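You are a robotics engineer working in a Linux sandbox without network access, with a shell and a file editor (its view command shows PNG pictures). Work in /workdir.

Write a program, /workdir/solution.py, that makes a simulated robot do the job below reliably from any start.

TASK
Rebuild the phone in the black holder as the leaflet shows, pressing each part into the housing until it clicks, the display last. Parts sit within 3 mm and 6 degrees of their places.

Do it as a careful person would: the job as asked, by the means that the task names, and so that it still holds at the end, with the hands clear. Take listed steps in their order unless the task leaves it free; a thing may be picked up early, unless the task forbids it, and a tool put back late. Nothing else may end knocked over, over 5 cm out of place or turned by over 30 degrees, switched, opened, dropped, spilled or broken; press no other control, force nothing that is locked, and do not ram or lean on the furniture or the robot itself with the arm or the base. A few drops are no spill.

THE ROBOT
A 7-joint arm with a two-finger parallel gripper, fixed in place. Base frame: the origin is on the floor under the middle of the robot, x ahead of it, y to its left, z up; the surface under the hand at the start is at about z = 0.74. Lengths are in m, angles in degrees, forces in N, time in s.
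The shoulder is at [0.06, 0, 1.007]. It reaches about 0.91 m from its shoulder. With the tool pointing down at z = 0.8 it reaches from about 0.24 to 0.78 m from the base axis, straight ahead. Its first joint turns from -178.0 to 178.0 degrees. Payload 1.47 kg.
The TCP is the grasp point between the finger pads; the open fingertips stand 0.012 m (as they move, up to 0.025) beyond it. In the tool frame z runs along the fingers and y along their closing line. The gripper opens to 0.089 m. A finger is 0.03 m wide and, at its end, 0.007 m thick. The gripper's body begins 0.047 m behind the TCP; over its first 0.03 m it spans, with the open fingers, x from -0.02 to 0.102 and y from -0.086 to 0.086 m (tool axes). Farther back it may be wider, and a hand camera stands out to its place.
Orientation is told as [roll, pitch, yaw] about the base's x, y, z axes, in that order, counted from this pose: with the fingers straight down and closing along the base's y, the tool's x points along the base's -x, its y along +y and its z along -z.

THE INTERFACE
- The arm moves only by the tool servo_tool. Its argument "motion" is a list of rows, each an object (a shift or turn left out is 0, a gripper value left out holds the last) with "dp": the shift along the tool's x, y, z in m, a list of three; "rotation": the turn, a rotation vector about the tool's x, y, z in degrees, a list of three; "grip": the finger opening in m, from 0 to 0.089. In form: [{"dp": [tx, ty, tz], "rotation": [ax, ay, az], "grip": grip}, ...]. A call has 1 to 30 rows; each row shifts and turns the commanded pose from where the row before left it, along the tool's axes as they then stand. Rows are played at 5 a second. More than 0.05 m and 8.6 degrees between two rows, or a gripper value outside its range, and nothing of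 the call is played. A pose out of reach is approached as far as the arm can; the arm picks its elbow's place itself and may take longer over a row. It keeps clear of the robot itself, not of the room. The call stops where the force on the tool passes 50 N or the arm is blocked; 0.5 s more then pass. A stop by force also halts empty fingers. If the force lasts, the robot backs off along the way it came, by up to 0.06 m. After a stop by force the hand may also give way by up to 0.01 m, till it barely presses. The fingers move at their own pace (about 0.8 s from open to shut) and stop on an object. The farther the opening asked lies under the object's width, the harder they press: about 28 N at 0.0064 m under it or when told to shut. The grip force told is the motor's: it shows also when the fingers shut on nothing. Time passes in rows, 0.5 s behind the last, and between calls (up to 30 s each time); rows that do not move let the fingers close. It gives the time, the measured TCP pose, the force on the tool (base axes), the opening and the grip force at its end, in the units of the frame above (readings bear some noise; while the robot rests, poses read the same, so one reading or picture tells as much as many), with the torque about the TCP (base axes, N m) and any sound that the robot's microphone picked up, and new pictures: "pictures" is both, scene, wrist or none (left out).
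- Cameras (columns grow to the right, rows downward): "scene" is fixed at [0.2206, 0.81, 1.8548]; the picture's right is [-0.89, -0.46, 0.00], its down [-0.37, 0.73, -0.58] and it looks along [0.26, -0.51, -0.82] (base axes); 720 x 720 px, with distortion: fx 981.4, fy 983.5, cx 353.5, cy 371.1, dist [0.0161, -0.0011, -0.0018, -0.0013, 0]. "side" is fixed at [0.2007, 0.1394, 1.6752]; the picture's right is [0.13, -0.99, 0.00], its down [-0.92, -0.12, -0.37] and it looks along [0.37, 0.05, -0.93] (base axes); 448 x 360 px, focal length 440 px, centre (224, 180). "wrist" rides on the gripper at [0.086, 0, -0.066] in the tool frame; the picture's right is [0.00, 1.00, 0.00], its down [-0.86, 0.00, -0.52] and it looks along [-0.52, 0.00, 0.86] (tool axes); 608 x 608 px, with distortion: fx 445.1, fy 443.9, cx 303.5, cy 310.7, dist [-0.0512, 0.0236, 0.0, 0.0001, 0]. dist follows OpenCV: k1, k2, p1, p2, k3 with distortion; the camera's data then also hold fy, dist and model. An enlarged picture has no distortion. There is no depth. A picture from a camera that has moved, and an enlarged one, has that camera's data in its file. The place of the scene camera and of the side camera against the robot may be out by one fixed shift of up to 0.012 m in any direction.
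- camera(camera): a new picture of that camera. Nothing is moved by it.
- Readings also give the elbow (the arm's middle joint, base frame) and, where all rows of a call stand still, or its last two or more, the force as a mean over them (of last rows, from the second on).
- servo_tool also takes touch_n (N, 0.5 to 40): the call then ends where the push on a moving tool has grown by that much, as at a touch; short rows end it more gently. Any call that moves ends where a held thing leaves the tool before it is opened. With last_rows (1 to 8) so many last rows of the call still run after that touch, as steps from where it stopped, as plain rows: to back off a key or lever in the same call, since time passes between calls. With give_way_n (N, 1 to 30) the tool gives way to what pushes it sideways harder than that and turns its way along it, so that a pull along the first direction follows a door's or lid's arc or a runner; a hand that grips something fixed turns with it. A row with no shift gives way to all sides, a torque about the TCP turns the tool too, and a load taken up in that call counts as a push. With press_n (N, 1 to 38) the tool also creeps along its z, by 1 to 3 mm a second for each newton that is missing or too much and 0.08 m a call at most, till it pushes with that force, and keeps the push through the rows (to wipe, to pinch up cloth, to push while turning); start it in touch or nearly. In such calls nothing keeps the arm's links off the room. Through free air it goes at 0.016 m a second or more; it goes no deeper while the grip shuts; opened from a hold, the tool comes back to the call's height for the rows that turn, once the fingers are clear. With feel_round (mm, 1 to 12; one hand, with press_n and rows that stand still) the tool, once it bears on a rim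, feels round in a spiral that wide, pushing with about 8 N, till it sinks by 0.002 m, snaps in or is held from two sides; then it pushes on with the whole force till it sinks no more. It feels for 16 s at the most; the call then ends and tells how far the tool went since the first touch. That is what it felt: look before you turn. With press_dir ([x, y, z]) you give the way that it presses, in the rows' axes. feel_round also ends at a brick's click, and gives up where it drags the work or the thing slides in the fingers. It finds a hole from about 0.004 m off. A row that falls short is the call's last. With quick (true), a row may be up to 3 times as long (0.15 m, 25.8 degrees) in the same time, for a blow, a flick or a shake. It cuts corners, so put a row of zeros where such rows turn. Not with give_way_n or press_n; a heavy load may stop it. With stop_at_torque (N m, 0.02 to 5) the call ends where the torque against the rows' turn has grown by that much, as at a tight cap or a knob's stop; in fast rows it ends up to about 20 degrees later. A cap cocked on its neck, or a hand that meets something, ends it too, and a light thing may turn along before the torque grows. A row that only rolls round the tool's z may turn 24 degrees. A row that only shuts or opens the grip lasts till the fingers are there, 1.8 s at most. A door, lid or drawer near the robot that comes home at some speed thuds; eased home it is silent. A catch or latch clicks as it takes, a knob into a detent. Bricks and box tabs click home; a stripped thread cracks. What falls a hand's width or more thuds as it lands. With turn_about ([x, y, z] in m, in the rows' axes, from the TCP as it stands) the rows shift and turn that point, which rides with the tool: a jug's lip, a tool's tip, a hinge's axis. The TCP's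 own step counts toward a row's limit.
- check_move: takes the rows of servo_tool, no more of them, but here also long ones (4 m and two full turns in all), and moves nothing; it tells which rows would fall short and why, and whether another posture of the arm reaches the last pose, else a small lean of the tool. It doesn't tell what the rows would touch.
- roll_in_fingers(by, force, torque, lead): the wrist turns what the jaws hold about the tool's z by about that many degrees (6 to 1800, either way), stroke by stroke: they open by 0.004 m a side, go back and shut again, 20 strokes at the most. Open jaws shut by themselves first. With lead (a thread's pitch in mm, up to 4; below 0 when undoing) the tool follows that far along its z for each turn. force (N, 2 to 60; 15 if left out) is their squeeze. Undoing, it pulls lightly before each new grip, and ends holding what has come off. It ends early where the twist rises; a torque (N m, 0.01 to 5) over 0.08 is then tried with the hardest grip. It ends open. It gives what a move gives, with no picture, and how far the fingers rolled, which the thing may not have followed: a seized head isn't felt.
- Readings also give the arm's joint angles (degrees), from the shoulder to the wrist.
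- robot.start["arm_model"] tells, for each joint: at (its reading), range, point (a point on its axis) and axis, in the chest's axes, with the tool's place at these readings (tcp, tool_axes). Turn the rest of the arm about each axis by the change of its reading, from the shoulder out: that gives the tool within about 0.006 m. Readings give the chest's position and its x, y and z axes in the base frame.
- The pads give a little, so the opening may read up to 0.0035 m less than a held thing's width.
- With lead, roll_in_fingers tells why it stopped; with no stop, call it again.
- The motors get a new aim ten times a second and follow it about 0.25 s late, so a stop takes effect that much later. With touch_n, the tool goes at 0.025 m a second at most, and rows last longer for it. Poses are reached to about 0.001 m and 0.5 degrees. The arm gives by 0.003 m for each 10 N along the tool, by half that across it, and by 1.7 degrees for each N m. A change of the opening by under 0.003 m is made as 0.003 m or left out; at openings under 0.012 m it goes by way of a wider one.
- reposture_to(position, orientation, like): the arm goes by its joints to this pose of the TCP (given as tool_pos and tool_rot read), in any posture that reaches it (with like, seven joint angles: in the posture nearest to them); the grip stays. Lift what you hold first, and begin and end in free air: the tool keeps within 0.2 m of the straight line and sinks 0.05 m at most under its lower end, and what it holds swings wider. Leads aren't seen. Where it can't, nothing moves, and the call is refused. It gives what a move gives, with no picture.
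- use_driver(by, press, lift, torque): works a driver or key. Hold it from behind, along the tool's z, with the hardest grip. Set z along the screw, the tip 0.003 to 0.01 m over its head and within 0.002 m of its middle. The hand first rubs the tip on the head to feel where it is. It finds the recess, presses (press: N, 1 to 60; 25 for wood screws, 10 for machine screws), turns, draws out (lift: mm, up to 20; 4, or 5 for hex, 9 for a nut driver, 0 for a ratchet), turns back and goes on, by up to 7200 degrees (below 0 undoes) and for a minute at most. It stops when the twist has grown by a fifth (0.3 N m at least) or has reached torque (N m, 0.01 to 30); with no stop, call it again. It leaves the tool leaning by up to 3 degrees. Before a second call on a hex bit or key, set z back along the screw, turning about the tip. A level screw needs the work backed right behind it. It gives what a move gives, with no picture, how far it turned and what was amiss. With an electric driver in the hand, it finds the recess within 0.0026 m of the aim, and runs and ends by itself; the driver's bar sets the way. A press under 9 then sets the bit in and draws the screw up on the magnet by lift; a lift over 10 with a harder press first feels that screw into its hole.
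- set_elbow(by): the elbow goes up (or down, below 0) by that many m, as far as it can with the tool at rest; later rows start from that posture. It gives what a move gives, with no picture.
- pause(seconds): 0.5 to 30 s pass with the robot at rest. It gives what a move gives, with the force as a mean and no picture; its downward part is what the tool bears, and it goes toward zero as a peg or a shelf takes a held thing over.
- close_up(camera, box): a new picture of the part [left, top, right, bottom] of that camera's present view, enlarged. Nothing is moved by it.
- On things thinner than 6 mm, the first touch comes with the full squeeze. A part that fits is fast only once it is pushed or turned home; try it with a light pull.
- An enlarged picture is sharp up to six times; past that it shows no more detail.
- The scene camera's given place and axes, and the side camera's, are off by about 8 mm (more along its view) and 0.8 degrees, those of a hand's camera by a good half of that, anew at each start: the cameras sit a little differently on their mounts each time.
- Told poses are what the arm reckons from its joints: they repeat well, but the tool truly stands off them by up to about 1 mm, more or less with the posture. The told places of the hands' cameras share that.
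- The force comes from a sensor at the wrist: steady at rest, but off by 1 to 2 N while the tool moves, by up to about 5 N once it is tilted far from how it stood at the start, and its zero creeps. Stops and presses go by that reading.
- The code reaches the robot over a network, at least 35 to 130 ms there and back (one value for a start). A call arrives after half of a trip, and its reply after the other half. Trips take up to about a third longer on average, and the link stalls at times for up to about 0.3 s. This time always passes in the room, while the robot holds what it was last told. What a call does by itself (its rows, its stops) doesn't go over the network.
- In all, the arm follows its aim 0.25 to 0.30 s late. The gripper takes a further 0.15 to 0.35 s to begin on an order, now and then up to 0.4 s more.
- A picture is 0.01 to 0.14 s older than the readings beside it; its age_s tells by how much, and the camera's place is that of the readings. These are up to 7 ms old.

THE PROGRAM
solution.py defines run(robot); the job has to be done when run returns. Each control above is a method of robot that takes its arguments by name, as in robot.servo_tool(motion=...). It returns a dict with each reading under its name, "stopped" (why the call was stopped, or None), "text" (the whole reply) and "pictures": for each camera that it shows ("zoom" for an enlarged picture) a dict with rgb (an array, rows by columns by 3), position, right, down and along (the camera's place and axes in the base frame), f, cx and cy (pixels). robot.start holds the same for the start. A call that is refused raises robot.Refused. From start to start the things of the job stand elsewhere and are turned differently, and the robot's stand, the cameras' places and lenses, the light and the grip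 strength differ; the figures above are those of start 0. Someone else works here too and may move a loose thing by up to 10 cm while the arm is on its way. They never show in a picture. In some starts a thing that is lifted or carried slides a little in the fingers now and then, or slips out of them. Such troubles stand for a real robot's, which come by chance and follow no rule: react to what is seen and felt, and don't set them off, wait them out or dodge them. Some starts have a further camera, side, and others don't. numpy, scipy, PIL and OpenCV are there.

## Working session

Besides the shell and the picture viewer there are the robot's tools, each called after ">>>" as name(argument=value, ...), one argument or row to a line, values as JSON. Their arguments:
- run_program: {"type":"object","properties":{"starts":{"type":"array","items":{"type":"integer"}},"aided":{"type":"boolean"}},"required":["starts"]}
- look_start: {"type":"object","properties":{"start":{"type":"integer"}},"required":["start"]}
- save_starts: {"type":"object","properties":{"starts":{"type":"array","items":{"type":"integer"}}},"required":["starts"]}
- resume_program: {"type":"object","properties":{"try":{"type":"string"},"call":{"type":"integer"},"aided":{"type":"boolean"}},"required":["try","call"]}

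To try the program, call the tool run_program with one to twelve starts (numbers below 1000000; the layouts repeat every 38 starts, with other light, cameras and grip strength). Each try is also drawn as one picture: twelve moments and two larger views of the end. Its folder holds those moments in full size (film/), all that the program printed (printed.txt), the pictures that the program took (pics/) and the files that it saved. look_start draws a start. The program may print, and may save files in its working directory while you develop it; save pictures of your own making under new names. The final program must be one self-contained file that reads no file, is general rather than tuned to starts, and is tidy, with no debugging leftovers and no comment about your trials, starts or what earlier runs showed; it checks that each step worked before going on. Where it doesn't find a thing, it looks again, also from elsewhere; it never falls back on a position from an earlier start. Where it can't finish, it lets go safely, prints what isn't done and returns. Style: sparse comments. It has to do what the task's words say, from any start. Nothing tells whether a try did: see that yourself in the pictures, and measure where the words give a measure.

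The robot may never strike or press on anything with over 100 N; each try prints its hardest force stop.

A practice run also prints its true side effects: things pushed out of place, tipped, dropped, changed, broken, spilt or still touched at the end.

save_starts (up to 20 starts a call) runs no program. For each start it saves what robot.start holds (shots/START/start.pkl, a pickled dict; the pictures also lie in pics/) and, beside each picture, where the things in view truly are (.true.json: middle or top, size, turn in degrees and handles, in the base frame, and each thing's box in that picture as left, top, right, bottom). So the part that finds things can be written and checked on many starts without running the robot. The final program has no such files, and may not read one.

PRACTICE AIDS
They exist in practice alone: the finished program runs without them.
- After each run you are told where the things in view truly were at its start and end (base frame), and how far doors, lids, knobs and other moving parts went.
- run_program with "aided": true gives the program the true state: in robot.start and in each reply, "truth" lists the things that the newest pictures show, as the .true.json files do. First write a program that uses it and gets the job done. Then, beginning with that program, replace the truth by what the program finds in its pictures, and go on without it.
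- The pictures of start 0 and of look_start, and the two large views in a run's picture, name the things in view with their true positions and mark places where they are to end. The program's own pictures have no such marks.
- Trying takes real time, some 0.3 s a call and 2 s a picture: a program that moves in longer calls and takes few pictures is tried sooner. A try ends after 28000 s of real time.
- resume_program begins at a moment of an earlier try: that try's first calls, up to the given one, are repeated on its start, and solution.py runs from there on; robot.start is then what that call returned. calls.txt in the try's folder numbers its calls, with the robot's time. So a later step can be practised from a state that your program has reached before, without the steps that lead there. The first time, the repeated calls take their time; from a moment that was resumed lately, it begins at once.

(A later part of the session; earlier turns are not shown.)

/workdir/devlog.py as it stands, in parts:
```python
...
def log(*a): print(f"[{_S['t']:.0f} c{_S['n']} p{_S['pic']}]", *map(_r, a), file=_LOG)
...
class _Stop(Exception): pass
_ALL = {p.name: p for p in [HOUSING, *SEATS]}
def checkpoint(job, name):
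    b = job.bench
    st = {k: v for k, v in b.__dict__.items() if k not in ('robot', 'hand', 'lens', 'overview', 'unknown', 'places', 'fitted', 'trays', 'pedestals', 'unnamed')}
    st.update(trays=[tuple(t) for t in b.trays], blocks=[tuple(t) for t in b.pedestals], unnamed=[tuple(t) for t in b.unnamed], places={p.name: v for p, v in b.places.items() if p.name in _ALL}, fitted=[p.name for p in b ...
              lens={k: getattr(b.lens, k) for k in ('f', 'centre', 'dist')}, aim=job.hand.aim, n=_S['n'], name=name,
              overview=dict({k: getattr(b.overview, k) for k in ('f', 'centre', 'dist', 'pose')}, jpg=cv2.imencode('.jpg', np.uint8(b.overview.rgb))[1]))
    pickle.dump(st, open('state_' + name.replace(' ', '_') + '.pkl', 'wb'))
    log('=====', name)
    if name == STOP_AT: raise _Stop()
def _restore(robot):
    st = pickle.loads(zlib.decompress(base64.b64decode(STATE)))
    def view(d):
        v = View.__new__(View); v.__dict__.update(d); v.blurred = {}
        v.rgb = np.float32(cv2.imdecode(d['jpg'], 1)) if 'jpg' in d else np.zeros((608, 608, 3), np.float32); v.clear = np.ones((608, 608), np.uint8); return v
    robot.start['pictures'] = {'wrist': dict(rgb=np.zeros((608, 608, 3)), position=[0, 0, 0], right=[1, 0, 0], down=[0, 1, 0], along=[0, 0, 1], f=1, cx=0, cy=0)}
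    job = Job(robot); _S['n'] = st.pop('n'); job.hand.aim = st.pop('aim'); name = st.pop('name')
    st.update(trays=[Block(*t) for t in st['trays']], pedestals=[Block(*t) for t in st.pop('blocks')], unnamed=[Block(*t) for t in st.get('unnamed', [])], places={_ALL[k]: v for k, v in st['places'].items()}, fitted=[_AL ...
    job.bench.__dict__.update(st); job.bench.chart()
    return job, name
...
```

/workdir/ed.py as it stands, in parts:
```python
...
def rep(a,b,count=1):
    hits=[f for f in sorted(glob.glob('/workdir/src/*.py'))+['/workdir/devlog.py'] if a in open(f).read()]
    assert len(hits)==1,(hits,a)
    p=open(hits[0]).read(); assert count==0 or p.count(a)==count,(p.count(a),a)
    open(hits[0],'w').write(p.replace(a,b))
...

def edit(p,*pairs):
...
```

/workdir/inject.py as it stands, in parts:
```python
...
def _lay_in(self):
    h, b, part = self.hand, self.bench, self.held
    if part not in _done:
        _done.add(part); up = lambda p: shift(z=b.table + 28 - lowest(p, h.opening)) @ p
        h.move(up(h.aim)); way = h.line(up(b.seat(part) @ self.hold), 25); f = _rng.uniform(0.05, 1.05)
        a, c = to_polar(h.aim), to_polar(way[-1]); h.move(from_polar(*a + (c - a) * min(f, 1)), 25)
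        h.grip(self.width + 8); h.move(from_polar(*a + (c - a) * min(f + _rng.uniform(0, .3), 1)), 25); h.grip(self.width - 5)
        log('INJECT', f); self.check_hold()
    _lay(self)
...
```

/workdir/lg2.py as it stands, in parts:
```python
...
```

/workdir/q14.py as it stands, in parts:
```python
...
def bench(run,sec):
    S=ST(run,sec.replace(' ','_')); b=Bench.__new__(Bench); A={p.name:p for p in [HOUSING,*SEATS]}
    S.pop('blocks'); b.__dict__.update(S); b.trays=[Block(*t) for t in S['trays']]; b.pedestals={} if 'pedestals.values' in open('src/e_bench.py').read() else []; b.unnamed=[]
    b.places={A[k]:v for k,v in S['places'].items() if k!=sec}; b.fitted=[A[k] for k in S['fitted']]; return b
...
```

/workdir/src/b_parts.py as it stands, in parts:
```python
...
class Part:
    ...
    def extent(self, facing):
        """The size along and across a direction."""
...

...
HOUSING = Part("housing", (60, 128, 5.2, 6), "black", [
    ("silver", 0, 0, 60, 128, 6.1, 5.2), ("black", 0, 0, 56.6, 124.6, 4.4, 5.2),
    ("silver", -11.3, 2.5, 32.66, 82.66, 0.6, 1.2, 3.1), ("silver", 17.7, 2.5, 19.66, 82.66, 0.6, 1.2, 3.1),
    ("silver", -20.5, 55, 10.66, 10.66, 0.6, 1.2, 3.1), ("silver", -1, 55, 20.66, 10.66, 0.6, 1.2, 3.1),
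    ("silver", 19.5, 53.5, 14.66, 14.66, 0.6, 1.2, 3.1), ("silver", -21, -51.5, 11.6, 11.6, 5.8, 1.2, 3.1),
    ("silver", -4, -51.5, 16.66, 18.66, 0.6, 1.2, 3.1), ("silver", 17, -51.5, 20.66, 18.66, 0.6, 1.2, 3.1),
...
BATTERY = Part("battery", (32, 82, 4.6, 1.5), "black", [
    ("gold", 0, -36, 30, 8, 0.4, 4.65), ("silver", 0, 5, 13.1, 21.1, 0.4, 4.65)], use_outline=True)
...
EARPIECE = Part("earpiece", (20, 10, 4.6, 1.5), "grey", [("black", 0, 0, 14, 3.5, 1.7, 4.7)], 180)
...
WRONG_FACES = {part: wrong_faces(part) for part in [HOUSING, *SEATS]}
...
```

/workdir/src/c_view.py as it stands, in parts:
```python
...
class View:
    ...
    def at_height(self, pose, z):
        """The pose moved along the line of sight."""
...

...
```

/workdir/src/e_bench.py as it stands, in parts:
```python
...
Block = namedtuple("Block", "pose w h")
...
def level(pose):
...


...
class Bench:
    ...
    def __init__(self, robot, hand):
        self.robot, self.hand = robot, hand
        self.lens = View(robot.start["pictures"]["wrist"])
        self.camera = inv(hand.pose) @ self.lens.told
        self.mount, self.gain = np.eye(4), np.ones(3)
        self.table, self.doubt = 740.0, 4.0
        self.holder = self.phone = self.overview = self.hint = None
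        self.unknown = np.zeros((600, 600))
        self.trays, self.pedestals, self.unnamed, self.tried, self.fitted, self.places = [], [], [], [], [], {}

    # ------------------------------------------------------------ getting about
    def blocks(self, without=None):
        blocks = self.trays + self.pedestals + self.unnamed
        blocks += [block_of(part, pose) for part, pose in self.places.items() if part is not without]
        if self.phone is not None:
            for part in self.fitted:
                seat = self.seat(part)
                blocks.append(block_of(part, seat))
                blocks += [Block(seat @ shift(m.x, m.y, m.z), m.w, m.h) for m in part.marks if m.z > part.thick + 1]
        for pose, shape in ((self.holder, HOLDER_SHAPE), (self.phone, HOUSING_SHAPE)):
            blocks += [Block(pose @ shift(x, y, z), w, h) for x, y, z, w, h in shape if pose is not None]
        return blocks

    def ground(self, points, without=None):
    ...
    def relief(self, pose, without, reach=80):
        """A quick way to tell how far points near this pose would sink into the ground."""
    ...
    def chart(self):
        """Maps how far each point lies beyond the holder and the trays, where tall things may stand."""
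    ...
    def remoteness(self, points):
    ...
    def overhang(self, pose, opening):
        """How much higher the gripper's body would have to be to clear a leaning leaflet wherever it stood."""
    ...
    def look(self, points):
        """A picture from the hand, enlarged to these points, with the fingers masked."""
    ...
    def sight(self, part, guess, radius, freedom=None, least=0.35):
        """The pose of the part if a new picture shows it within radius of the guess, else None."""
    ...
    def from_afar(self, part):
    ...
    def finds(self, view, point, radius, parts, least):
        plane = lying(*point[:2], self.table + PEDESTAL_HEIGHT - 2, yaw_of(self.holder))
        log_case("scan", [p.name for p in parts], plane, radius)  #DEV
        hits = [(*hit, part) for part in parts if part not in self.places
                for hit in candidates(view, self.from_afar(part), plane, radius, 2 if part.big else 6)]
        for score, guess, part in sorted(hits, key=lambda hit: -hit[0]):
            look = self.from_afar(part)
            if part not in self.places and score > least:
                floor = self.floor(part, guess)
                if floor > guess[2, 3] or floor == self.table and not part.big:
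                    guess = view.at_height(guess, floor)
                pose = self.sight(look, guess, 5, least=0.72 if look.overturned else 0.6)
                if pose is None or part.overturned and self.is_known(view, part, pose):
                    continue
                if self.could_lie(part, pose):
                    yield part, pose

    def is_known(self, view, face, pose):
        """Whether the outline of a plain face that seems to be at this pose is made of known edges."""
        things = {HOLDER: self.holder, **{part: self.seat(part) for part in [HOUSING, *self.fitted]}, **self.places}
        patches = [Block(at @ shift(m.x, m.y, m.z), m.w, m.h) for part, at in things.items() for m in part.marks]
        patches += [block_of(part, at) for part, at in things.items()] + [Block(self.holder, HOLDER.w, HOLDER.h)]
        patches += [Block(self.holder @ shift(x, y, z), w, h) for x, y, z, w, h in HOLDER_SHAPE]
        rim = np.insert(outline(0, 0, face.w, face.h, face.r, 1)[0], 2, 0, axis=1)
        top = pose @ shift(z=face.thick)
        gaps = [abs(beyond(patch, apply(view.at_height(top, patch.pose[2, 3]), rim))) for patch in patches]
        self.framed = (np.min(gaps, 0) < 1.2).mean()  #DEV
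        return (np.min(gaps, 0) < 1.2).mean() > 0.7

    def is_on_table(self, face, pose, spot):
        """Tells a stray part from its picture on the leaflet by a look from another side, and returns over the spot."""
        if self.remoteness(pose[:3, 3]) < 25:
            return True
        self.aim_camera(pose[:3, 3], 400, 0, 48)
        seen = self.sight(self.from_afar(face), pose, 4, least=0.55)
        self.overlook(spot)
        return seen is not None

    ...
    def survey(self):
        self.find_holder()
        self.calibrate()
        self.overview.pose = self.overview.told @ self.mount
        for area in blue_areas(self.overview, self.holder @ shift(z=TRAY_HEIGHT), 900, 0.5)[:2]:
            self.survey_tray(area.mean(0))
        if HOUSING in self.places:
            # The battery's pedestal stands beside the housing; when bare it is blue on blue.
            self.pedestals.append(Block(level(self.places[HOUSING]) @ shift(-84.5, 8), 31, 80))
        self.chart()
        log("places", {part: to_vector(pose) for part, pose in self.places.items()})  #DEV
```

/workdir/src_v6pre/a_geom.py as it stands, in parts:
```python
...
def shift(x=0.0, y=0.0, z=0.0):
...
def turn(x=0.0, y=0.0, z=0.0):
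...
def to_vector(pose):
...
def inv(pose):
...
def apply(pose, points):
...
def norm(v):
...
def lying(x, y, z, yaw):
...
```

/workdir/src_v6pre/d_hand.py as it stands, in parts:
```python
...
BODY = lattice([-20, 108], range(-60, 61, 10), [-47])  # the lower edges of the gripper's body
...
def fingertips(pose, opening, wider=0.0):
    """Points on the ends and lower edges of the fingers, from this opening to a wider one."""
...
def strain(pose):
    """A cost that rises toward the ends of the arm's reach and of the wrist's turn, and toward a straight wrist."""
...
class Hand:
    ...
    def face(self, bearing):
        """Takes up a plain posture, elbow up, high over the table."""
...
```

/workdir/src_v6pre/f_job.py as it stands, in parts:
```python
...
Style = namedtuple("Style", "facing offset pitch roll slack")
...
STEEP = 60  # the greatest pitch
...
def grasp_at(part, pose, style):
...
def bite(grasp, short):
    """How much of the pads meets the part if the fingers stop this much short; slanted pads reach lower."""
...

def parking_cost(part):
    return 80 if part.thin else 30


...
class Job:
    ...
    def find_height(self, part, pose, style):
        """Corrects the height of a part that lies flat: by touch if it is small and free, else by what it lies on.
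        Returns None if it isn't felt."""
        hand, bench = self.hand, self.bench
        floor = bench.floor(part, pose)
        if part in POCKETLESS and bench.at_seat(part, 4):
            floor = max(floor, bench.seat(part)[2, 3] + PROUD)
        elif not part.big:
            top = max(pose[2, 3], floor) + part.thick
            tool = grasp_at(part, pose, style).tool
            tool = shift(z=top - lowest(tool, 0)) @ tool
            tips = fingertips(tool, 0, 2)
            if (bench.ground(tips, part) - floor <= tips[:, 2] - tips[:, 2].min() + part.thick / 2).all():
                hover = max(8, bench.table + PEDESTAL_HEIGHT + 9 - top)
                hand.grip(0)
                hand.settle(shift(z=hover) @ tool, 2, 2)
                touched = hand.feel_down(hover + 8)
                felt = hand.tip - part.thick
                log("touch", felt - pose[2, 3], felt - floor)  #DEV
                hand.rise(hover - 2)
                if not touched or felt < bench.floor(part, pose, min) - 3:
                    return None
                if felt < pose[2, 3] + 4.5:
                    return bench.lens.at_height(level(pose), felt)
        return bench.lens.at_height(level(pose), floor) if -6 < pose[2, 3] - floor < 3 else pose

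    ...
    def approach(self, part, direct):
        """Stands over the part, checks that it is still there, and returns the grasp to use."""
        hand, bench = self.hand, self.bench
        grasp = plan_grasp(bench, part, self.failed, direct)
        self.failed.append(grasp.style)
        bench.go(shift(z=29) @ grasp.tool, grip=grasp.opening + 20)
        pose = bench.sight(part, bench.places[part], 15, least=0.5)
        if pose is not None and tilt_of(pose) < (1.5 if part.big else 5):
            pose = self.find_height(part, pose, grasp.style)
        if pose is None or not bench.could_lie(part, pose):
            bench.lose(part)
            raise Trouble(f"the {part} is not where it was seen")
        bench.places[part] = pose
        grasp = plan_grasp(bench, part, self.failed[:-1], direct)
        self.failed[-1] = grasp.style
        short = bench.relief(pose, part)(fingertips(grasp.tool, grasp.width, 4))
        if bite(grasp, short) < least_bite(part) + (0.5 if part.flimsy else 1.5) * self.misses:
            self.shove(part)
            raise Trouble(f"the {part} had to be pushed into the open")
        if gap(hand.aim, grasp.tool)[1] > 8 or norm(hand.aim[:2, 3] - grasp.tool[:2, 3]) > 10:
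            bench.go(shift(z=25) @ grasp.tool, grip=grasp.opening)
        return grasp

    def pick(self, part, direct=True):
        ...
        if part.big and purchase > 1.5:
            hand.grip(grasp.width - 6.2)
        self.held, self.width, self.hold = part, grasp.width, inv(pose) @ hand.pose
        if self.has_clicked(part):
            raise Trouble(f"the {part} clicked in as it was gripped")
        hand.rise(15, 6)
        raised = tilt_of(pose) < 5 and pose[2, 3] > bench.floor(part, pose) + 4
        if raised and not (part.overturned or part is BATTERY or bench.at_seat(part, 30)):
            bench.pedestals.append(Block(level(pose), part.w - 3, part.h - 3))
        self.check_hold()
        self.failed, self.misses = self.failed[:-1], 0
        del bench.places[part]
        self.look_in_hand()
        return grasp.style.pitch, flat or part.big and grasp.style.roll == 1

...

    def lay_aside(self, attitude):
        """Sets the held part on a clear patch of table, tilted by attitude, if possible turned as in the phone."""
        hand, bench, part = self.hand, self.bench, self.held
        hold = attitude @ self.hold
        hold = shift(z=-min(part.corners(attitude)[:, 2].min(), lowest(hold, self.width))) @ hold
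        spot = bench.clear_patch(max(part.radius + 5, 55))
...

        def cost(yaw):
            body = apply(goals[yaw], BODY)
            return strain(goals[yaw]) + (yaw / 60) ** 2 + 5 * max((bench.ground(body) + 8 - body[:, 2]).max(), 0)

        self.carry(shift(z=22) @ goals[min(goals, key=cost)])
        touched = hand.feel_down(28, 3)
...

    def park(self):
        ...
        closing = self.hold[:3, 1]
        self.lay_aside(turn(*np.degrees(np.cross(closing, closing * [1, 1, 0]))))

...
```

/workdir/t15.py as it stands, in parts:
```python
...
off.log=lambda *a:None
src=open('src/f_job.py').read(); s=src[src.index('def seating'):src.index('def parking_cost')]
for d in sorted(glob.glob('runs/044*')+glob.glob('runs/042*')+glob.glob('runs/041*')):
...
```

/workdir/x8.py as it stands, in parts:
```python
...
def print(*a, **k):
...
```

View /workdir/m.png

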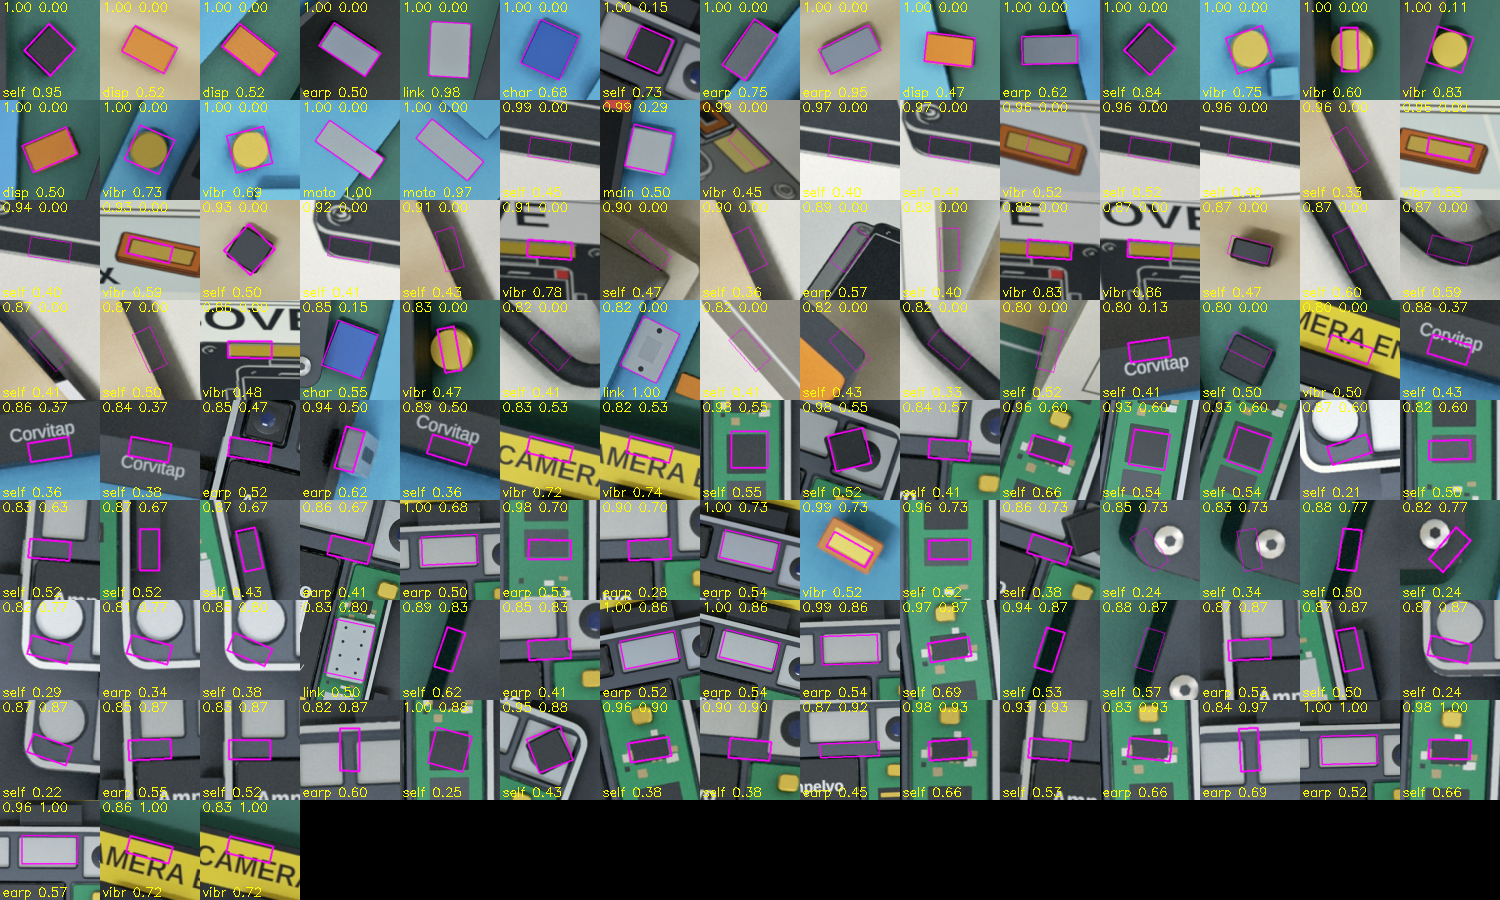

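```bash
cd /workdir && cat > /tmp/e.py <<'E'
import sys; sys.path.insert(0,'.')
from ed import edit
edit('src/e_bench.py',
("""        self.trays, self.pedestals, self.unnamed, self.tried, self.fitted, self.places = [], [], [], [], [], {}
""","""        self.trays, self.unnamed, self.tried, self.fitted = [], [], [], []
        self.pedestals, self.places = {}, {}
"""),
("blocks = self.trays + self.pedestals + self.unnamed","blocks = [*self.trays, *self.pedestals.values(), *self.unnamed]"),
("""            if part not in self.places and score > least:
                floor = self.floor(part, guess)
                if floor > guess[2, 3] or floor == self.table and not part.big:
                    guess = view.at_height(guess, floor)
                pose = self.sight(look, guess, 5, least=0.72 if look.overturned else 0.6)
""","""            if part not in self.places and score > least and (part.big or self.remoteness(guess[:3, 3]) < 150):
                floor = self.floor(part, guess)
                if part.blank or floor > guess[2, 3] or floor == self.table and not part.big:
                    guess = view.at_height(guess, floor)
                pose = self.sight(look, guess, 5, least=0.8 if part.blank else 0.72 if part.overturned else 0.6)
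"""),
("""        self.framed = (np.min(gaps, 0) < 1.2).mean()  #DEV
        return (np.min(gaps, 0) < 1.2).mean() > 0.7
""","""        log("framed", (np.min(gaps, 0) < 1.2).mean())  #DEV
        return (np.min(gaps, 0) < 1.2).mean() > 0.52
"""),
("seen = self.sight(self.from_afar(face), pose, 4, least=0.55)","seen = self.sight(self.from_afar(face), pose, 4, least=0.7 if face.blank else 0.55)"),
("self.pedestals.append(Block(level(self.places[HOUSING]) @ shift(-84.5, 8), 31, 80))","self.pedestals[BATTERY] = Block(level(self.places[HOUSING]) @ shift(-84.5, 8), 31, 80)"),
)
edit('src/f_job.py',
("""            bench.pedestals.append(Block(level(pose), part.w - 3, part.h - 3))
""","""            bench.pedestals.setdefault(part, Block(level(pose), min(part.w - 3, 46), min(part.h - 3, 108)))
"""),
("pose = bench.sight(part, bench.places[part], 15, least=0.5)","pose = bench.sight(part, bench.places[part], 15, least=0.4 if part.blank else 0.5)"),
)
edit('devlog.py',
("blocks=[tuple(t) for t in b.pedestals]","blocks={p.name: tuple(t) for p, t in b.pedestals.items()}"),
("pedestals=[Block(*t) for t in st.pop('blocks')]","pedestals=(lambda B: {_ALL.get(k, k): Block(*t) for k, t in (B.items() if isinstance(B, dict) else enumerate(B))})(st.pop('blocks'))"),
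)
E
python /tmp/e.py; ls runs | grep ^050; python lg2.py $(ls runs | grep '^050.*42') "earpiece" 70
```

```text
050_start42
050_start47
050_start49
050_start50
050_start54
050_start55
050_start57
050_start59
050_start60
050_start66
### 050_start42 earpiece 78
[c317 p70] ! slipped out
[c333 p80] found OV 4.6 [662 188 769 -8.9 -22 -91]
[c333 p80] plan OV [18 [180 -6.0 60 1 10]] [662 188 769 -8.9 -22 -91]
[c337 p81] plan OV [322 [180 6.0 60 0 10]] [665 193 752 20 -3.9 -90]
[c337 p81] shove OV [665 193 752 20 -3.9 -90] [[175 [-27 0.2 33] [59 2.9 10]]]
[c341 p81] shoved [1.0 -49 -0.8] [1.1 -60 0] None
[c342 p81] ! OV had to be pushed into the open
[c344 p81] plan OV [49 [180 -6.0 60 0 5]] [666 144 752 20 -3.9 -90]
[c349 p82] ! OV is not where it was seen
[c365 p93] found OV 4.6 [550 72 763 -18 -3.8 -108]
[c365 p93] plan OV [60 [90 -1.0 0 1 10]] [550 72 763 -18 -3.8 -108]
[c371 p94] touch -0.2 0.7
[c372 p94] plan OV [60 [90 -1.0 0 1 10]] [548 72 754 0 0 -110]
[c378 p95] depth 4.1 2.2 [0.2 0 -0.1]
[c387 p96] plan OV [60 [90 -1.0 0 1 10]] [409 250 740 0 0 -90]
[c394 p97] touch -0.6 -0.1
[c395 p97] plan OV [60 [90 -1.0 0 1 10]] [409 250 740 0 0 -90]
[c401 p98] depth 4.4 2.4 [0.4 0 -0.1]
[c411 p99] plan OV [60 [90 -1.0 0 1 10]] [410 251 740 0 0 -90]
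[c418 p100] touch -0.9 -0.2
[c419 p100] plan OV [60 [90 -1.0 0 1 10]] [409 251 740 0 0 -90]
[c425 p101] depth 3.9 1.9 [0.3 -0.1 -0.2]
[c436 p102] plan OV [60 [90 -1.0 0 1 10]] [410 250 740 0 0 -90]
[c443 p103] touch -0.5 0
[c444 p103] plan OV [60 [90 -1.0 0 1 10]] [410 250 740 0 0 -90]
[c451 p104] depth 4.8 2.4 [0.3 0 0.2]
[c461 p105] plan OV [60 [90 -1.0 0 1 10]] [409 251 740 0 0 -90]
[c468 p106] touch -1.1 -0.1
[c469 p106] plan OV [60 [90 -1.0 0 1 10]] [409 251 740 0 0 -90]
[c475 p107] depth 4.1 2.2 [0.2 -0.1 -0.1]
[c485 p108] plan OV [60 [90 -1.0 0 1 10]] [410 250 740 0 0 -90]
[c492 p109] touch -0.9 -0.1
[c493 p109] plan OV [60 [90 -1.0 0 1 10]] [409 251 740 0 0 -90]
[c499 p110] depth 3.9 1.9 [0.2 0 -0.1]
[c509 p111] plan OV [60 [90 -1.0 0 1 10]] [410 250 740 0 0 -90]
[c516 p112] touch -1.0 -0.1
[c517 p112] plan OV [60 [90 -1.0 0 1 10]] [410 251 740 0 0 -90]
[c524 p113] depth 4.8 2.4 [0.3 0.1 -0.1]
[c534 p114] plan OV [60 [90 -1.0 0 1 10]] [409 251 740 0 0 -90]
[c541 p115] touch -0.6 -0.1
[c542 p115] plan OV [60 [90 -1.0 0 1 10]] [409 251 740 0 0 -89]
[c550 p116] depth 4.0 2.1 [0.3 0.2 0]
[c560 p117] plan OV [60 [90 -1.0 0 1 10]] [409 250 740 0 0 -90]
[c567 p118] touch -0.5 0
[c568 p118] plan OV [60 [90 -1.0 0 1 10]] [409 251 740 0 0 -90]
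[c574 p119] depth 4.2 2.3 [0.3 0 -0.2]
[c584 p120] plan OV [60 [90 -1.0 0 1 10]] [409 250 740 0 0 -90]
[c591 p121] touch -0.7 -0.1
[c592 p121] plan OV [60 [90 -1.0 0 1 10]] [409 251 740 0 0 -91]
[c598 p122] depth 3.7 1.8 [0.4 -0.3 -0.2]
[c608 p123] plan OV [60 [90 -1.0 0 1 10]] [409 251 740 0 0 -90]
[c615 p124] touch -0.8 -0.1
[c616 p124] plan OV [60 [90 -1.0 0 1 10]] [409 251 740 0 0 -90]
[c623 p125] depth 4.7 2.4 [0.3 -0.1 -0.2]
[c633 p126] plan OV [60 [90 -1.0 0 1 10]] [409 250 740 0 0 -90]
[c640 p127] touch -0.5 -0.2
[c641 p127] plan OV [60 [90 -1.0 0 1 10]] [409 250 740 0 0 -89]
[c647 p128] depth 3.8 1.9 [0.4 -0.1 -0.2]
[c657 p129] plan OV [60 [90 -1.0 0 1 10]] [409 250 740 0 0 -90]
[c664 p130] touch -0.4 -0.1
[c665 p130] plan OV [60 [90 -1.0 0 1 10]] [409 251 740 0 0 -90]
[c671 p131] depth 3.9 2.0 [0.2 0.1 -0.1]
[c681 p132] plan OV [60 [90 -1.0 0 1 10]] [409 251 740 0 0 -90]
[c688 p133] touch -0.9 -0.1
[c689 p133] plan OV [60 [90 -1.0 0 1 10]] [409 252 740 0 0 -89]
[c696 p134] depth 4.6 2.4 [0.3 -0.2 0]
[c706 p135] plan OV [60 [90 -1.0 0 1 10]] [409 250 740 0 0 -90]
[c713 p136] touch -1.0 -0.1
[c714 p136] plan OV [60 [90 -1.0 0 1 10]] [410 250 740 0 0 -90]
[c720 p137] depth 3.9 2.0 [0.4 -0.3 0.1]
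```

```bash
cd /workdir && cat q2.py | head -30; cat src/d_hand.py | sed -n 1,75p; cat > q15.py <<'E'
from q14 import *
b=bench('050_start42','earpiece'); b.chart()
face=WRONG_FACES[EARPIECE][0]
print(to_vector(b.holder))
for yaw in (-90,-60,-30,0,30,60):
  pose=lying(409,251,740,yaw); b.places[face]=pose
  sink=b.relief(pose,face)
  for facing in (0,90,180,270):
    l,w=face.extent(facing); end=max(l/2-4,0)
    g=grasp_at(face,pose,Style(facing,-end,60,1,10))
    body = apply(g.tool, BODY)[:, 2].min(); eye = apply(inv(pose) @ g.tool, b.camera[:3, 3])
    short = max(sink(fingertips(g.tool, g.width, g.opening - g.width)), 0)
    print(yaw,facing, 'strain %.0f over %.0f body %.0f eye %.0f short %.1f bite %.1f'%(strain(g.tool),0.15*b.overhang(g.tool,g.opening),5*max(b.table+26-body,0),100 * max(0.5 - eye[2] / norm(eye), 0),short,bite(g,short)))
E
python q15.py
```

```text
from off import *
import sys
from collections import defaultdict
from multiprocessing import Pool
cv2.setNumThreads(1)
PARTS={p.name:p for p in [HOLDER,HOUSING,*SEATS]}
PARTS.update({(p.name,p.w,p.thick,len(p.marks)):p for p in [*PARTS.values(),SELFIE_IN_LIGHT,*sum(WRONG_FACES.values(),[])]})
def one(c):
    run,n,st,name,q=c; v=VV(run,n); _,_,guess,radius,freedom=pickle.load(open(f'runs/{run}/c{n}.pkl','rb')); p=PARTS[name]
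    if st.startswith('hand') and not p.big: freedom=TIPPED
    a=examine(v,p,guess,freedom); d=to_vector(inv(guess)@a.pose)
    return [a.quality,norm(d[:2]),d[2],norm(d[3:5])]
if __name__=='__main__':
    C=[c for c in pickle.load(open('cases.pkl','rb')) if c[2] in sys.argv[1].split(',') and c[3] in PARTS]
    D=defaultdict(list)
    for c,r in zip(C,Pool(2).map(one,C)): D[c[3],c[2]].append((r,c))
    pickle.dump(D,open('q2.pkl','wb'))
    for nm in list(PARTS)[:15]:
        print(f'{nm[:12]:13}',end='')
        for st in sys.argv[1].split(','):
            if D[nm,st]: v=np.array([r for r,c in D[nm,st]]); print(f'|{st} q{v[:,0].min():.2f}/{np.median(v[:,0]):.2f} d{np.median(v[:,1]):.1f}/{v[:,1].max():.1f} t{v[:,3].max():.0f}',end='')
        print()

# ---------------------------------------------------------------- the arm

DOWN = turn(y=180)
SHOULDER = np.array([60.0, 0.0, 1007.0])
UPPER_ARM, FOREARM, WRIST_OFFSET, HAND_LENGTH = 298, 351, 76, 247
FINGER = 14.5  # half a fingertip's width
BODY = lattice([-20, 108], range(-60, 61, 10), [-47])  # the lower edges of the gripper's body


def tip_length(opening):
    """How far the fingertips stand beyond the TCP at this opening."""
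    return np.interp(opening, [0, 10, 20, 32, 45, 60, 75, 89], [23.6, 24.4, 24.5, 24.1, 22.8, 20.5, 16.6, 11.6])


def fingertips(pose, opening, wider=0.0):
    """Points on the ends and lower edges of the fingers, from this opening to a wider one."""
    ys = np.arange(opening / 2 + 1, (opening + wider) / 2 + 8.5, 1.2)
    ends = lattice(np.linspace(-FINGER, FINGER, 21), [*ys, *-ys], [0])
    edges = lattice([-FINGER, FINGER], [*ys, *-ys], range(-16, 0, 2))
    return apply(pose @ shift(z=tip_length(opening)), np.r_[ends, edges])


def lowest(pose, opening):
    half = opening / 2 + 8
    return apply(pose, lattice([-FINGER, FINGER], [-half, half], [tip_length(opening)]))[:, 2].min()


def azimuth(point):
    return heading(point[:2] - SHOULDER[:2])


def lean_of(pose):
    """The turn that takes straight down to the tool's axis."""
    axis = np.cross([0, 0, -1], pose[:3, 2])
    return axis / max(norm(axis), 1e-9) * tilt_of(pose)


def twist_of(pose):
    """The wrist's turn: 0 with the hand camera on the far side, near 180 at the last joint's ends."""
    return wrap(yaw_of(turn(*-lean_of(pose)) @ pose) - azimuth(pose[:3, 3]))


def to_polar(pose):
    point = pose[:3, 3]
    return np.r_[azimuth(point), norm(point[:2] - SHOULDER[:2]), point[2], twist_of(pose), lean_of(pose)]


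def from_polar(bearing, radius, z, twist, *lean):
    point = apply(lying(*SHOULDER[:2], z, bearing), [radius, 0, 0])
    return shift(*point) @ turn(*lean) @ turn(z=bearing + twist) @ turn(x=180)


def strain(pose):
    """A cost that rises toward the ends of the arm's reach and of the wrist's turn, and toward a straight wrist."""
    axis = pose[:3, 2]
    wrist = pose[:3, 3] - HAND_LENGTH * axis - SHOULDER
    across = wrist - wrist @ axis * axis
    wrist -= WRIST_OFFSET * across / max(norm(across), 1)
    stretch, twist = norm(wrist), abs(twist_of(pose))
    at_wrist = np.arccos(min((stretch ** 2 + FOREARM ** 2 - UPPER_ARM ** 2) / (2 * FOREARM * stretch), 1))
    dip = 0.22 + at_wrist - np.arcsin(wrist[2] / stretch)
    bend = -axis @ np.r_[np.sin(dip) * wrist[:2] / norm(wrist[:2]), np.cos(dip)]
    return (5 * max(stretch - 632, 0) + 150 * max(0.25 - bend, 0)
            + 5 * max(twist + tilt_of(pose) - 163, 0) + 0.05 * max(twist - 100, 0) + 0.002 * twist)


class Hand:
    def __init__(self, robot):
        self.robot = robot
        self.clicks = 0
        self.note(robot.start)
        self.aim, self.free = self.pose.copy(), self.force
        self.chance = np.random.default_rng(0)

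[609.14 190.72 740.46   0.     0.   -89.89]
-90 0 strain 125 over 0 body 0 eye 0 short 0.2 bite 3.7
-90 90 strain 121 over 8 body 0 eye 0 short 0.2 bite 3.7
-90 180 strain 46 over 0 body 0 eye 0 short 0.2 bite 3.7
-90 270 strain 214 over 0 body 0 eye 0 short 0.2 bite 3.7
-60 0 strain 0 over 21 body 0 eye 0 short 0.2 bite 3.7
-60 90 strain 176 over 0 body 0 eye 0 short 0.2 bite 3.7
-60 180 strain 0 over 0 body 0 eye 0 short 0.2 bite 3.7
-60 270 strain 361 over 0 body 0 eye 0 short 0.2 bite 3.7
-30 0 strain 8 over 26 body 0 eye 0 short 0.2 bite 3.7
-30 90 strain 160 over 0 body 0 eye 0 short 0.2 bite 3.7
-30 180 strain 69 over 0 body 0 eye 0 short 0.2 bite 3.7
-30 270 strain 271 over 0 body 0 eye 0 short 0.2 bite 3.7
0 0 strain 119 over 9 body 0 eye 0 short 0.2 bite 3.7
0 90 strain 49 over 0 body 0 eye 0 short 0.2 bite 3.7
0 180 strain 216 over 0 body 0 eye 0 short 0.2 bite 3.7
0 270 strain 123 over 0 body 0 eye 0 short 0.2 bite 3.7
30 0 strain 175 over 0 body 0 eye 0 short 0.2 bite 3.7
30 90 strain 0 over 0 body 0 eye 0 short 0.2 bite 3.7
30 180 strain 362 over 0 body 0 eye 0 short 0.2 bite 3.7
30 270 strain 0 over 19 body 0 eye 0 short 0.2 bite 3.7
60 0 strain 159 over 0 body 0 eye 0 short 0.2 bite 3.7
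60 90 strain 66 over 0 body 0 eye 0 short 0.2 bite 3.7
60 180 strain 272 over 0 body 0 eye 0 short 0.2 bite 3.7
60 270 strain 10 over 24 body 0 eye 0 short 0.2 bite 3.7
```

```bash
cd /workdir && cat > /tmp/e.py <<'E'
import sys; sys.path.insert(0,'.')
from ed import edit
edit('src/f_job.py',
("                if felt < pose[2, 3] + 4.5:","                if part.blank or felt < pose[2, 3] + 4.5:"),
('''def parking_cost(part):
''','''def turning_cost(bench, part, pose):
    """How hard it is to take a part at this pose so steeply that it can be turned over."""
    tools = [grasp_at(part, pose, Style(facing, 0, STEEP, 1, 10)).tool for facing in range(0, 360, 90 + 90 * part.big)]
    return min(strain(tool) + 0.15 * bench.overhang(tool, 40) for tool in tools)


def parking_cost(part):
'''),
('''    def lay_aside(self, attitude):
        """Sets the held part on a clear patch of table, tilted by attitude, if possible turned as in the phone."""
''','''    def lay_aside(self, attitude, to_turn_over=False):
        """Sets the held part on a clear patch of table, tilted by attitude and turned to suit the next grasp."""
'''),
('''            return strain(goals[yaw]) + (yaw / 60) ** 2 + 5 * max((bench.ground(body) + 8 - body[:, 2]).max(), 0)
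''','''            later = turning_cost(bench, part, goals[yaw] @ inv(self.hold)) if to_turn_over else (yaw / 60) ** 2
            return strain(goals[yaw]) + later + 5 * max((bench.ground(body) + 8 - body[:, 2]).max(), 0)
'''),
("self.lay_aside(turn(*np.degrees(np.cross(closing, closing * [1, 1, 0]))))","self.lay_aside(turn(*np.degrees(np.cross(closing, closing * [1, 1, 0]))), self.held.overturned)"),
)
E
python /tmp/e.py; sed 's/if part not in _done:/if part not in _done and not part.big:/' inject.py > inject2.py; python build.py exp=inject2.py; python unused.py
```

```text
unused ['__init__', None, '_', '__getattr__', '__repr__']
log undefined {'_S', '_LOG'}
log_reply undefined {'_CALLS', '_S'}
log_view undefined {'pickle', '_S'}
log_case undefined {'pickle', '_S', 'os'}
__getattr__ undefined {'_S'}
checkpoint undefined {'_ALL', 'pickle', '_S'}
_restore undefined {'_ALL', 'base64', 'zlib', 'pickle', '_S'}
run unused {None}
run undefined {'_ALL', '_run', 'traceback', 'experiment'}
_lay_in undefined {'_rng', '_lay', '_done'}
_pers undefined {'_persist', '_print'}
print undefined {'_print'}
```

>>> run_program(
  starts=[42,47,49,54,57,66],
)

```text
start 42: the program ran to its end; ended at 4249 s after 3194 calls; force stops 0; side effects: none; picture: runs/051_start42/film.png
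truly, at the start (base frame, m): phone housing middle [0.647, 0.33, 0.755], turned -72.0 degrees; main board middle [0.609, 0.481, 0.754], turned -72.0 degrees; flat battery middle [0.731, 0.545, 0.742], turned -159.0 degrees; main camera middle [0.549, -0.039, 0.754], turned -116.0 degrees; earpiece middle [0.49, -0.002, 0.754], turned -126.0 degrees; selfie camera middle [0.52, -0.086, 0.754], turned -127.0 degrees; loudspeaker middle [0.46, 0.111, 0.754], turned -117.0 degrees; charging module middle [0.423, 0.052, 0.754], turned -128.0 degrees; vibration motor middle [0.46, -0.048, 0.754], turned -122.0 degrees; shield can middle [0.53, 0.286, 0.753], turned -70.0 degrees; display link middle [0.515, 0.339, 0.753], turned -79.0 degrees; link cover middle [0.499, 0.391, 0.752], turned -71.0 degrees; motor bracket middle [0.483, 0.449, 0.752], turned -78.0 degrees; display panel middle [0.567, 0.046, 0.752], turned -124.0 degrees
truly, at the end (base frame, m): phone housing middle [0.61, 0.19, 0.757], turned -90.0 degrees; main board middle [0.612, 0.173, 0.758], turned -90.0 degrees; flat battery middle [0.612, 0.202, 0.758], turned -90.0 degrees; main camera middle [0.663, 0.171, 0.758], turned -90.0 degrees; earpiece middle [0.665, 0.191, 0.758], turned -90.0 degrees; loudspeaker middle [0.556, 0.173, 0.762], turned -89.0 degrees; charging module middle [0.558, 0.194, 0.758], turned -91.0 degrees; shield can middle [0.604, 0.173, 0.76], turned -90.0 degrees; link cover middle [0.64, 0.173, 0.761], turned -91.0 degrees; motor bracket middle [0.558, 0.201, 0.76], turned -93.0 degrees; display panel middle [0.61, 0.19, 0.764], turned -90.0 degrees; large parts board middle [0.583, 0.39, 0.746], turned -74.0 degrees; small parts board middle [0.496, 0.018, 0.746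], turned -122.0 degrees; phone leaflet middle [0.875, 0.183, 0.873], turned -92.0 degrees
FAILED (vibration motor,)
FAILED (loudspeaker,)
FAILED (display,)

start 47: the program ran to its end; ended at 1825 s after 1218 calls; force stops 0; side effects: none; picture: runs/051_start47/film.png
truly, at the start (base frame, m): phone housing middle [0.711, 0.354, 0.755], turned -79.0 degrees; main board middle [0.692, 0.507, 0.754], turned -79.0 degrees; flat battery middle [0.548, 0.417, 0.751], turned -98.0 degrees; main camera middle [0.706, -0.042, 0.754], turned -89.0 degrees; earpiece middle [0.636, -0.036, 0.754], turned -99.0 degrees; selfie camera middle [0.701, -0.097, 0.754], turned -100.0 degrees; loudspeaker middle [0.558, 0.051, 0.754], turned -90.0 degrees; charging module middle [0.552, -0.019, 0.754], turned -101.0 degrees; vibration motor middle [0.632, -0.091, 0.754], turned -95.0 degrees; shield can middle [0.589, 0.324, 0.753], turned -77.0 degrees; display link middle [0.581, 0.379, 0.753], turned -86.0 degrees; link cover middle [0.573, 0.433, 0.753], turned -80.0 degrees; motor bracket middle [0.563, 0.492, 0.752], turned -85.0 degrees; display panel middle [0.683, 0.042, 0.752], turned -97.0 degrees; large parts board middle [0.655, 0.421, 0.746], turned -81.0 degrees; small parts board middle [0.633, -0.016, 0.746], turned -95.0 degrees
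truly, at the end (base frame, m): phone housing middle [0.66, 0.19, 0.757], turned -90.0 degrees; main board middle [0.662, 0.172, 0.758], turned -90.0 degrees; flat battery middle [0.662, 0.201, 0.758], turned -90.0 degrees; main camera middle [0.713, 0.171, 0.758], turned -90.0 degrees; earpiece middle [0.715, 0.191, 0.758], turned -90.0 degrees; loudspeaker middle [0.608, 0.173, 0.758], turned 90.0 degrees; charging module middle [0.608, 0.194, 0.758], turned -90.0 degrees; shield can middle [0.654, 0.172, 0.76], turned -91.0 degrees; link cover middle [0.69, 0.172, 0.761], turned -90.0 degrees; motor bracket middle [0.608, 0.201, 0.76], turned -90.0 degrees; display panel middle [0.66, 0.19, 0.762], turned -90.0 degrees; small parts board middle [0.633, -0.016, 0.746], turned -95.0 degrees; phone leaflet middle [0.919, 0.136, 0.873], turned -91.0 degrees; large parts board middle [0.655, 0.421, 0.746], turned -81.0 degrees

start 49: the program ran to its end; ended at 5287 s after 3848 calls; force stops 0; side effects: none; picture: runs/051_start49/film.png
truly, at the start (base frame, m): phone housing middle [0.384, -0.525, 0.755], turned -167.0 degrees; main board middle [0.537, -0.501, 0.754], turned -167.0 degrees; flat battery middle [0.607, -0.474, 0.745], turned 123.0 degrees; main camera middle [-0.012, -0.524, 0.754], turned 158.0 degrees; earpiece middle [0.021, -0.462, 0.754], turned 148.0 degrees; selfie camera middle [-0.061, -0.498, 0.754], turned 147.0 degrees; loudspeaker middle [0.131, -0.424, 0.754], turned 157.0 degrees; charging module middle [0.069, -0.392, 0.754], turned 146.0 degrees; vibration motor middle [-0.028, -0.436, 0.754], turned 152.0 degrees; shield can middle [0.351, -0.404, 0.753], turned -165.0 degrees; display link middle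 [0.405, -0.394, 0.753], turned -174.0 degrees; link cover middle [0.459, -0.384, 0.752], turned -166.0 degrees; motor bracket middle [0.518, -0.372, 0.752], turned -173.0 degrees; display panel middle [0.075, -0.536, 0.752], turned 150.0 degrees; large parts board middle [0.449, -0.467, 0.746], turned -169.0 degrees
truly, at the end (base frame, m): phone housing middle [0.24, -0.56, 0.757], turned 180.0 degrees; main board middle [0.245, -0.562, 0.758], turned 180.0 degrees; flat battery middle [0.255, -0.561, 0.762], turned 180.0 degrees; main camera middle [0.221, -0.613, 0.758], turned 180.0 degrees; loudspeaker middle [0.223, -0.508, 0.758], turned -180.0 degrees; charging module middle [0.244, -0.508, 0.758], turned -180.0 degrees; shield can middle [0.222, -0.554, 0.757], turned 179.0 degrees; link cover middle [0.222, -0.583, 0.757], turned -179.0 degrees; motor bracket middle [0.368, -0.472, 0.749], turned -169.0 degrees; display panel middle [0.24, -0.56, 0.765], turned 180.0 degrees; phone leaflet middle [0.33, -0.77, 0.873], turned 172.0 degrees; small parts board middle [0.041, -0.467, 0.746], turned 152.0 degrees; large parts board middle [0.449, -0.467, 0.746], turned -169.0 degrees
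FAILED (main board,)
FAILED (battery,)
FAILED (display link,)
FAILED (shield can,)
FAILED (motor bracket,)
FAILED (link cover,)
FAILED (display,)

start 54: the program ran to its end; ended at 1581 s after 1196 calls; force stops 0; side effects: none; picture: runs/051_start54/film.png
truly, at the start (base frame, m): phone housing middle [0.6, 0.392, 0.755], turned -111.0 degrees; main board middle [0.665, 0.533, 0.754], turned -111.0 degrees; flat battery middle [0.418, 0.298, 0.742], turned -82.0 degrees; main camera middle [0.692, -0.004, 0.754], turned -85.0 degrees; earpiece middle [0.622, -0.003, 0.754], turned -95.0 degrees; selfie camera middle [0.691, -0.059, 0.754], turned -96.0 degrees; loudspeaker middle [0.538, 0.078, 0.754], turned -86.0 degrees; charging module middle [0.537, 0.008, 0.754], turned -97.0 degrees; vibration motor middle [0.621, -0.058, 0.754], turned -91.0 degrees; shield can middle [0.481, 0.432, 0.753], turned -109.0 degrees; display link middle [0.503, 0.483, 0.753], turned -118.0 degrees; link cover middle [0.524, 0.533, 0.752], turned -110.0 degrees; motor bracket middle [0.548, 0.589, 0.752], turned -117.0 degrees; display panel middle [0.663, 0.078, 0.752], turned -93.0 degrees; phone clip middle [0.516, 0.688, 0.788], turned -90.0 degrees
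truly, at the end (base frame, m): phone housing middle [0.61, 0.24, 0.757], turned -90.0 degrees; main board middle [0.612, 0.222, 0.758], turned -90.0 degrees; flat battery middle [0.612, 0.251, 0.758], turned -90.0 degrees; main camera middle [0.663, 0.22, 0.758], turned -88.0 degrees; earpiece middle [0.665, 0.241, 0.758], turned -90.0 degrees; loudspeaker middle [0.558, 0.223, 0.758], turned -91.0 degrees; charging module middle [0.558, 0.244, 0.758], turned -90.0 degrees; shield can middle [0.604, 0.222, 0.76], turned -90.0 degrees; link cover middle [0.64, 0.222, 0.761], turned -90.0 degrees; motor bracket middle [0.572, 0.317, 0.74], turned 85.0 degrees; display panel middle [0.61, 0.24, 0.762], turned -90.0 degrees; small parts board middle [0.617, 0.017, 0.746], turned -91.0 degrees; phone leaflet middle [0.885, 0.203, 0.873], turned -90.0 degrees; large parts board middle [0.588, 0.479, 0.746], turned -113.0 degrees
FAILED (motor bracket,)

start 57: the program ran to its end; ended at 1484 s after 1067 calls; force stops 0; side effects: none; picture: runs/051_start57/film.png
truly, at the start (base frame, m): phone housing middle [0.684, 0.01, 0.755], turned -87.0 degrees; main board middle [0.686, 0.165, 0.754], turned -87.0 degrees; flat battery middle [0.433, -0.02, 0.742], turned -21.0 degrees; main camera middle [0.634, -0.323, 0.754], turned -80.0 degrees; earpiece middle [0.564, -0.328, 0.754], turned -90.0 degrees; selfie camera middle [0.638, -0.378, 0.754], turned -91.0 degrees; loudspeaker middle [0.474, -0.255, 0.754], turned -81.0 degrees; charging module middle [0.479, -0.324, 0.754], turned -92.0 degrees; vibration motor middle [0.568, -0.383, 0.754], turned -86.0 degrees; shield can middle [0.559, -0.003, 0.753], turned -85.0 degrees; display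 link middle [0.558, 0.052, 0.753], turned -94.0 degrees; link cover middle [0.557, 0.107, 0.752], turned -86.0 degrees; motor bracket middle [0.555, 0.167, 0.752], turned -93.0 degrees; display panel middle [0.598, -0.244, 0.752], turned -88.0 degrees; phone clip middle [0.516, 0.338, 0.788], turned -90.0 degrees; red button middle [0.52, 0.386, 0.749], turned -90.0 degrees
truly, at the end (base frame, m): phone housing middle [0.61, -0.11, 0.757], turned -90.0 degrees; main board middle [0.612, -0.127, 0.758], turned -90.0 degrees; flat battery middle [0.612, -0.098, 0.758], turned -90.0 degrees; main camera middle [0.663, -0.129, 0.758], turned -180.0 degrees; earpiece middle [0.665, -0.108, 0.758], turned -90.0 degrees; loudspeaker middle [0.558, -0.127, 0.758], turned -89.0 degrees; charging module middle [0.558, -0.106, 0.758], turned -91.0 degrees; shield can middle [0.604, -0.127, 0.76], turned -90.0 degrees; link cover middle [0.64, -0.127, 0.761], turned -90.0 degrees; motor bracket middle [0.558, -0.099, 0.76], turned -90.0 degrees; display panel middle [0.61, -0.11, 0.762], turned -90.0 degrees; large parts board middle [0.637, 0.084, 0.746], turned -89.0 degrees; small parts board middle [0.558, -0.309, 0.746], turned -86.0 degrees; phone leaflet middle [0.879, -0.11, 0.873], turned -90.0 degrees

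start 66: the program ran to its end; ended at 4242 s after 3451 calls; force stops 0; side effects: none; picture: runs/051_start66/film.png
truly, at the start (base frame, m): phone housing middle [0.712, 0.338, 0.755], turned -58.0 degrees; main board middle [0.64, 0.475, 0.754], turned -58.0 degrees; flat battery middle [0.626, 0.501, 0.751], turned 110.0 degrees; main camera middle [0.718, -0.121, 0.754], turned -91.0 degrees; earpiece middle [0.648, -0.112, 0.754], turned -101.0 degrees; selfie camera middle [0.71, -0.176, 0.754], turned -102.0 degrees; loudspeaker middle [0.574, -0.022, 0.754], turned -92.0 degrees; charging module middle [0.565, -0.092, 0.754], turned -103.0 degrees; vibration motor middle [0.641, -0.167, 0.754], turned -97.0 degrees; shield can middle [0.608, 0.267, 0.753], turned -56.0 degrees; display link middle [0.581, 0.315, 0.753], turned -65.0 degrees; link cover middle [0.554, 0.363, 0.752], turned -57.0 degrees; motor bracket middle [0.524, 0.415, 0.752], turned -64.0 degrees; display panel middle [0.698, -0.036, 0.752], turned -99.0 degrees
truly, at the end (base frame, m): phone housing middle [0.66, 0.141, 0.757], turned -90.0 degrees; main board middle [0.662, 0.123, 0.758], turned -90.0 degrees; flat battery middle [0.662, 0.152, 0.759], turned -90.0 degrees; main camera middle [0.713, 0.121, 0.758], turned -89.0 degrees; earpiece middle [0.713, 0.159, 0.761], turned -3.0 degrees; loudspeaker middle [0.608, 0.124, 0.758], turned -90.0 degrees; charging module middle [0.593, -0.032, 0.746], turned -91.0 degrees; shield can middle [0.654, 0.123, 0.76], turned -90.0 degrees; display link middle [0.69, 0.123, 0.759], turned -90.0 degrees; link cover middle [0.69, 0.123, 0.761], turned -90.0 degrees; motor bracket middle [0.608, 0.152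, 0.76], turned -92.0 degrees; display panel middle [0.659, 0.141, 0.764], turned -90.0 degrees; phone leaflet middle [0.924, 0.148, 0.873], turned -90.0 degrees; small parts board middle [0.646, -0.092, 0.746], turned -97.0 degrees; large parts board middle [0.636, 0.381, 0.746], turned -60.0 degrees
FAILED (selfie camera,)
FAILED (earpiece,)
FAILED (charging module,)
```

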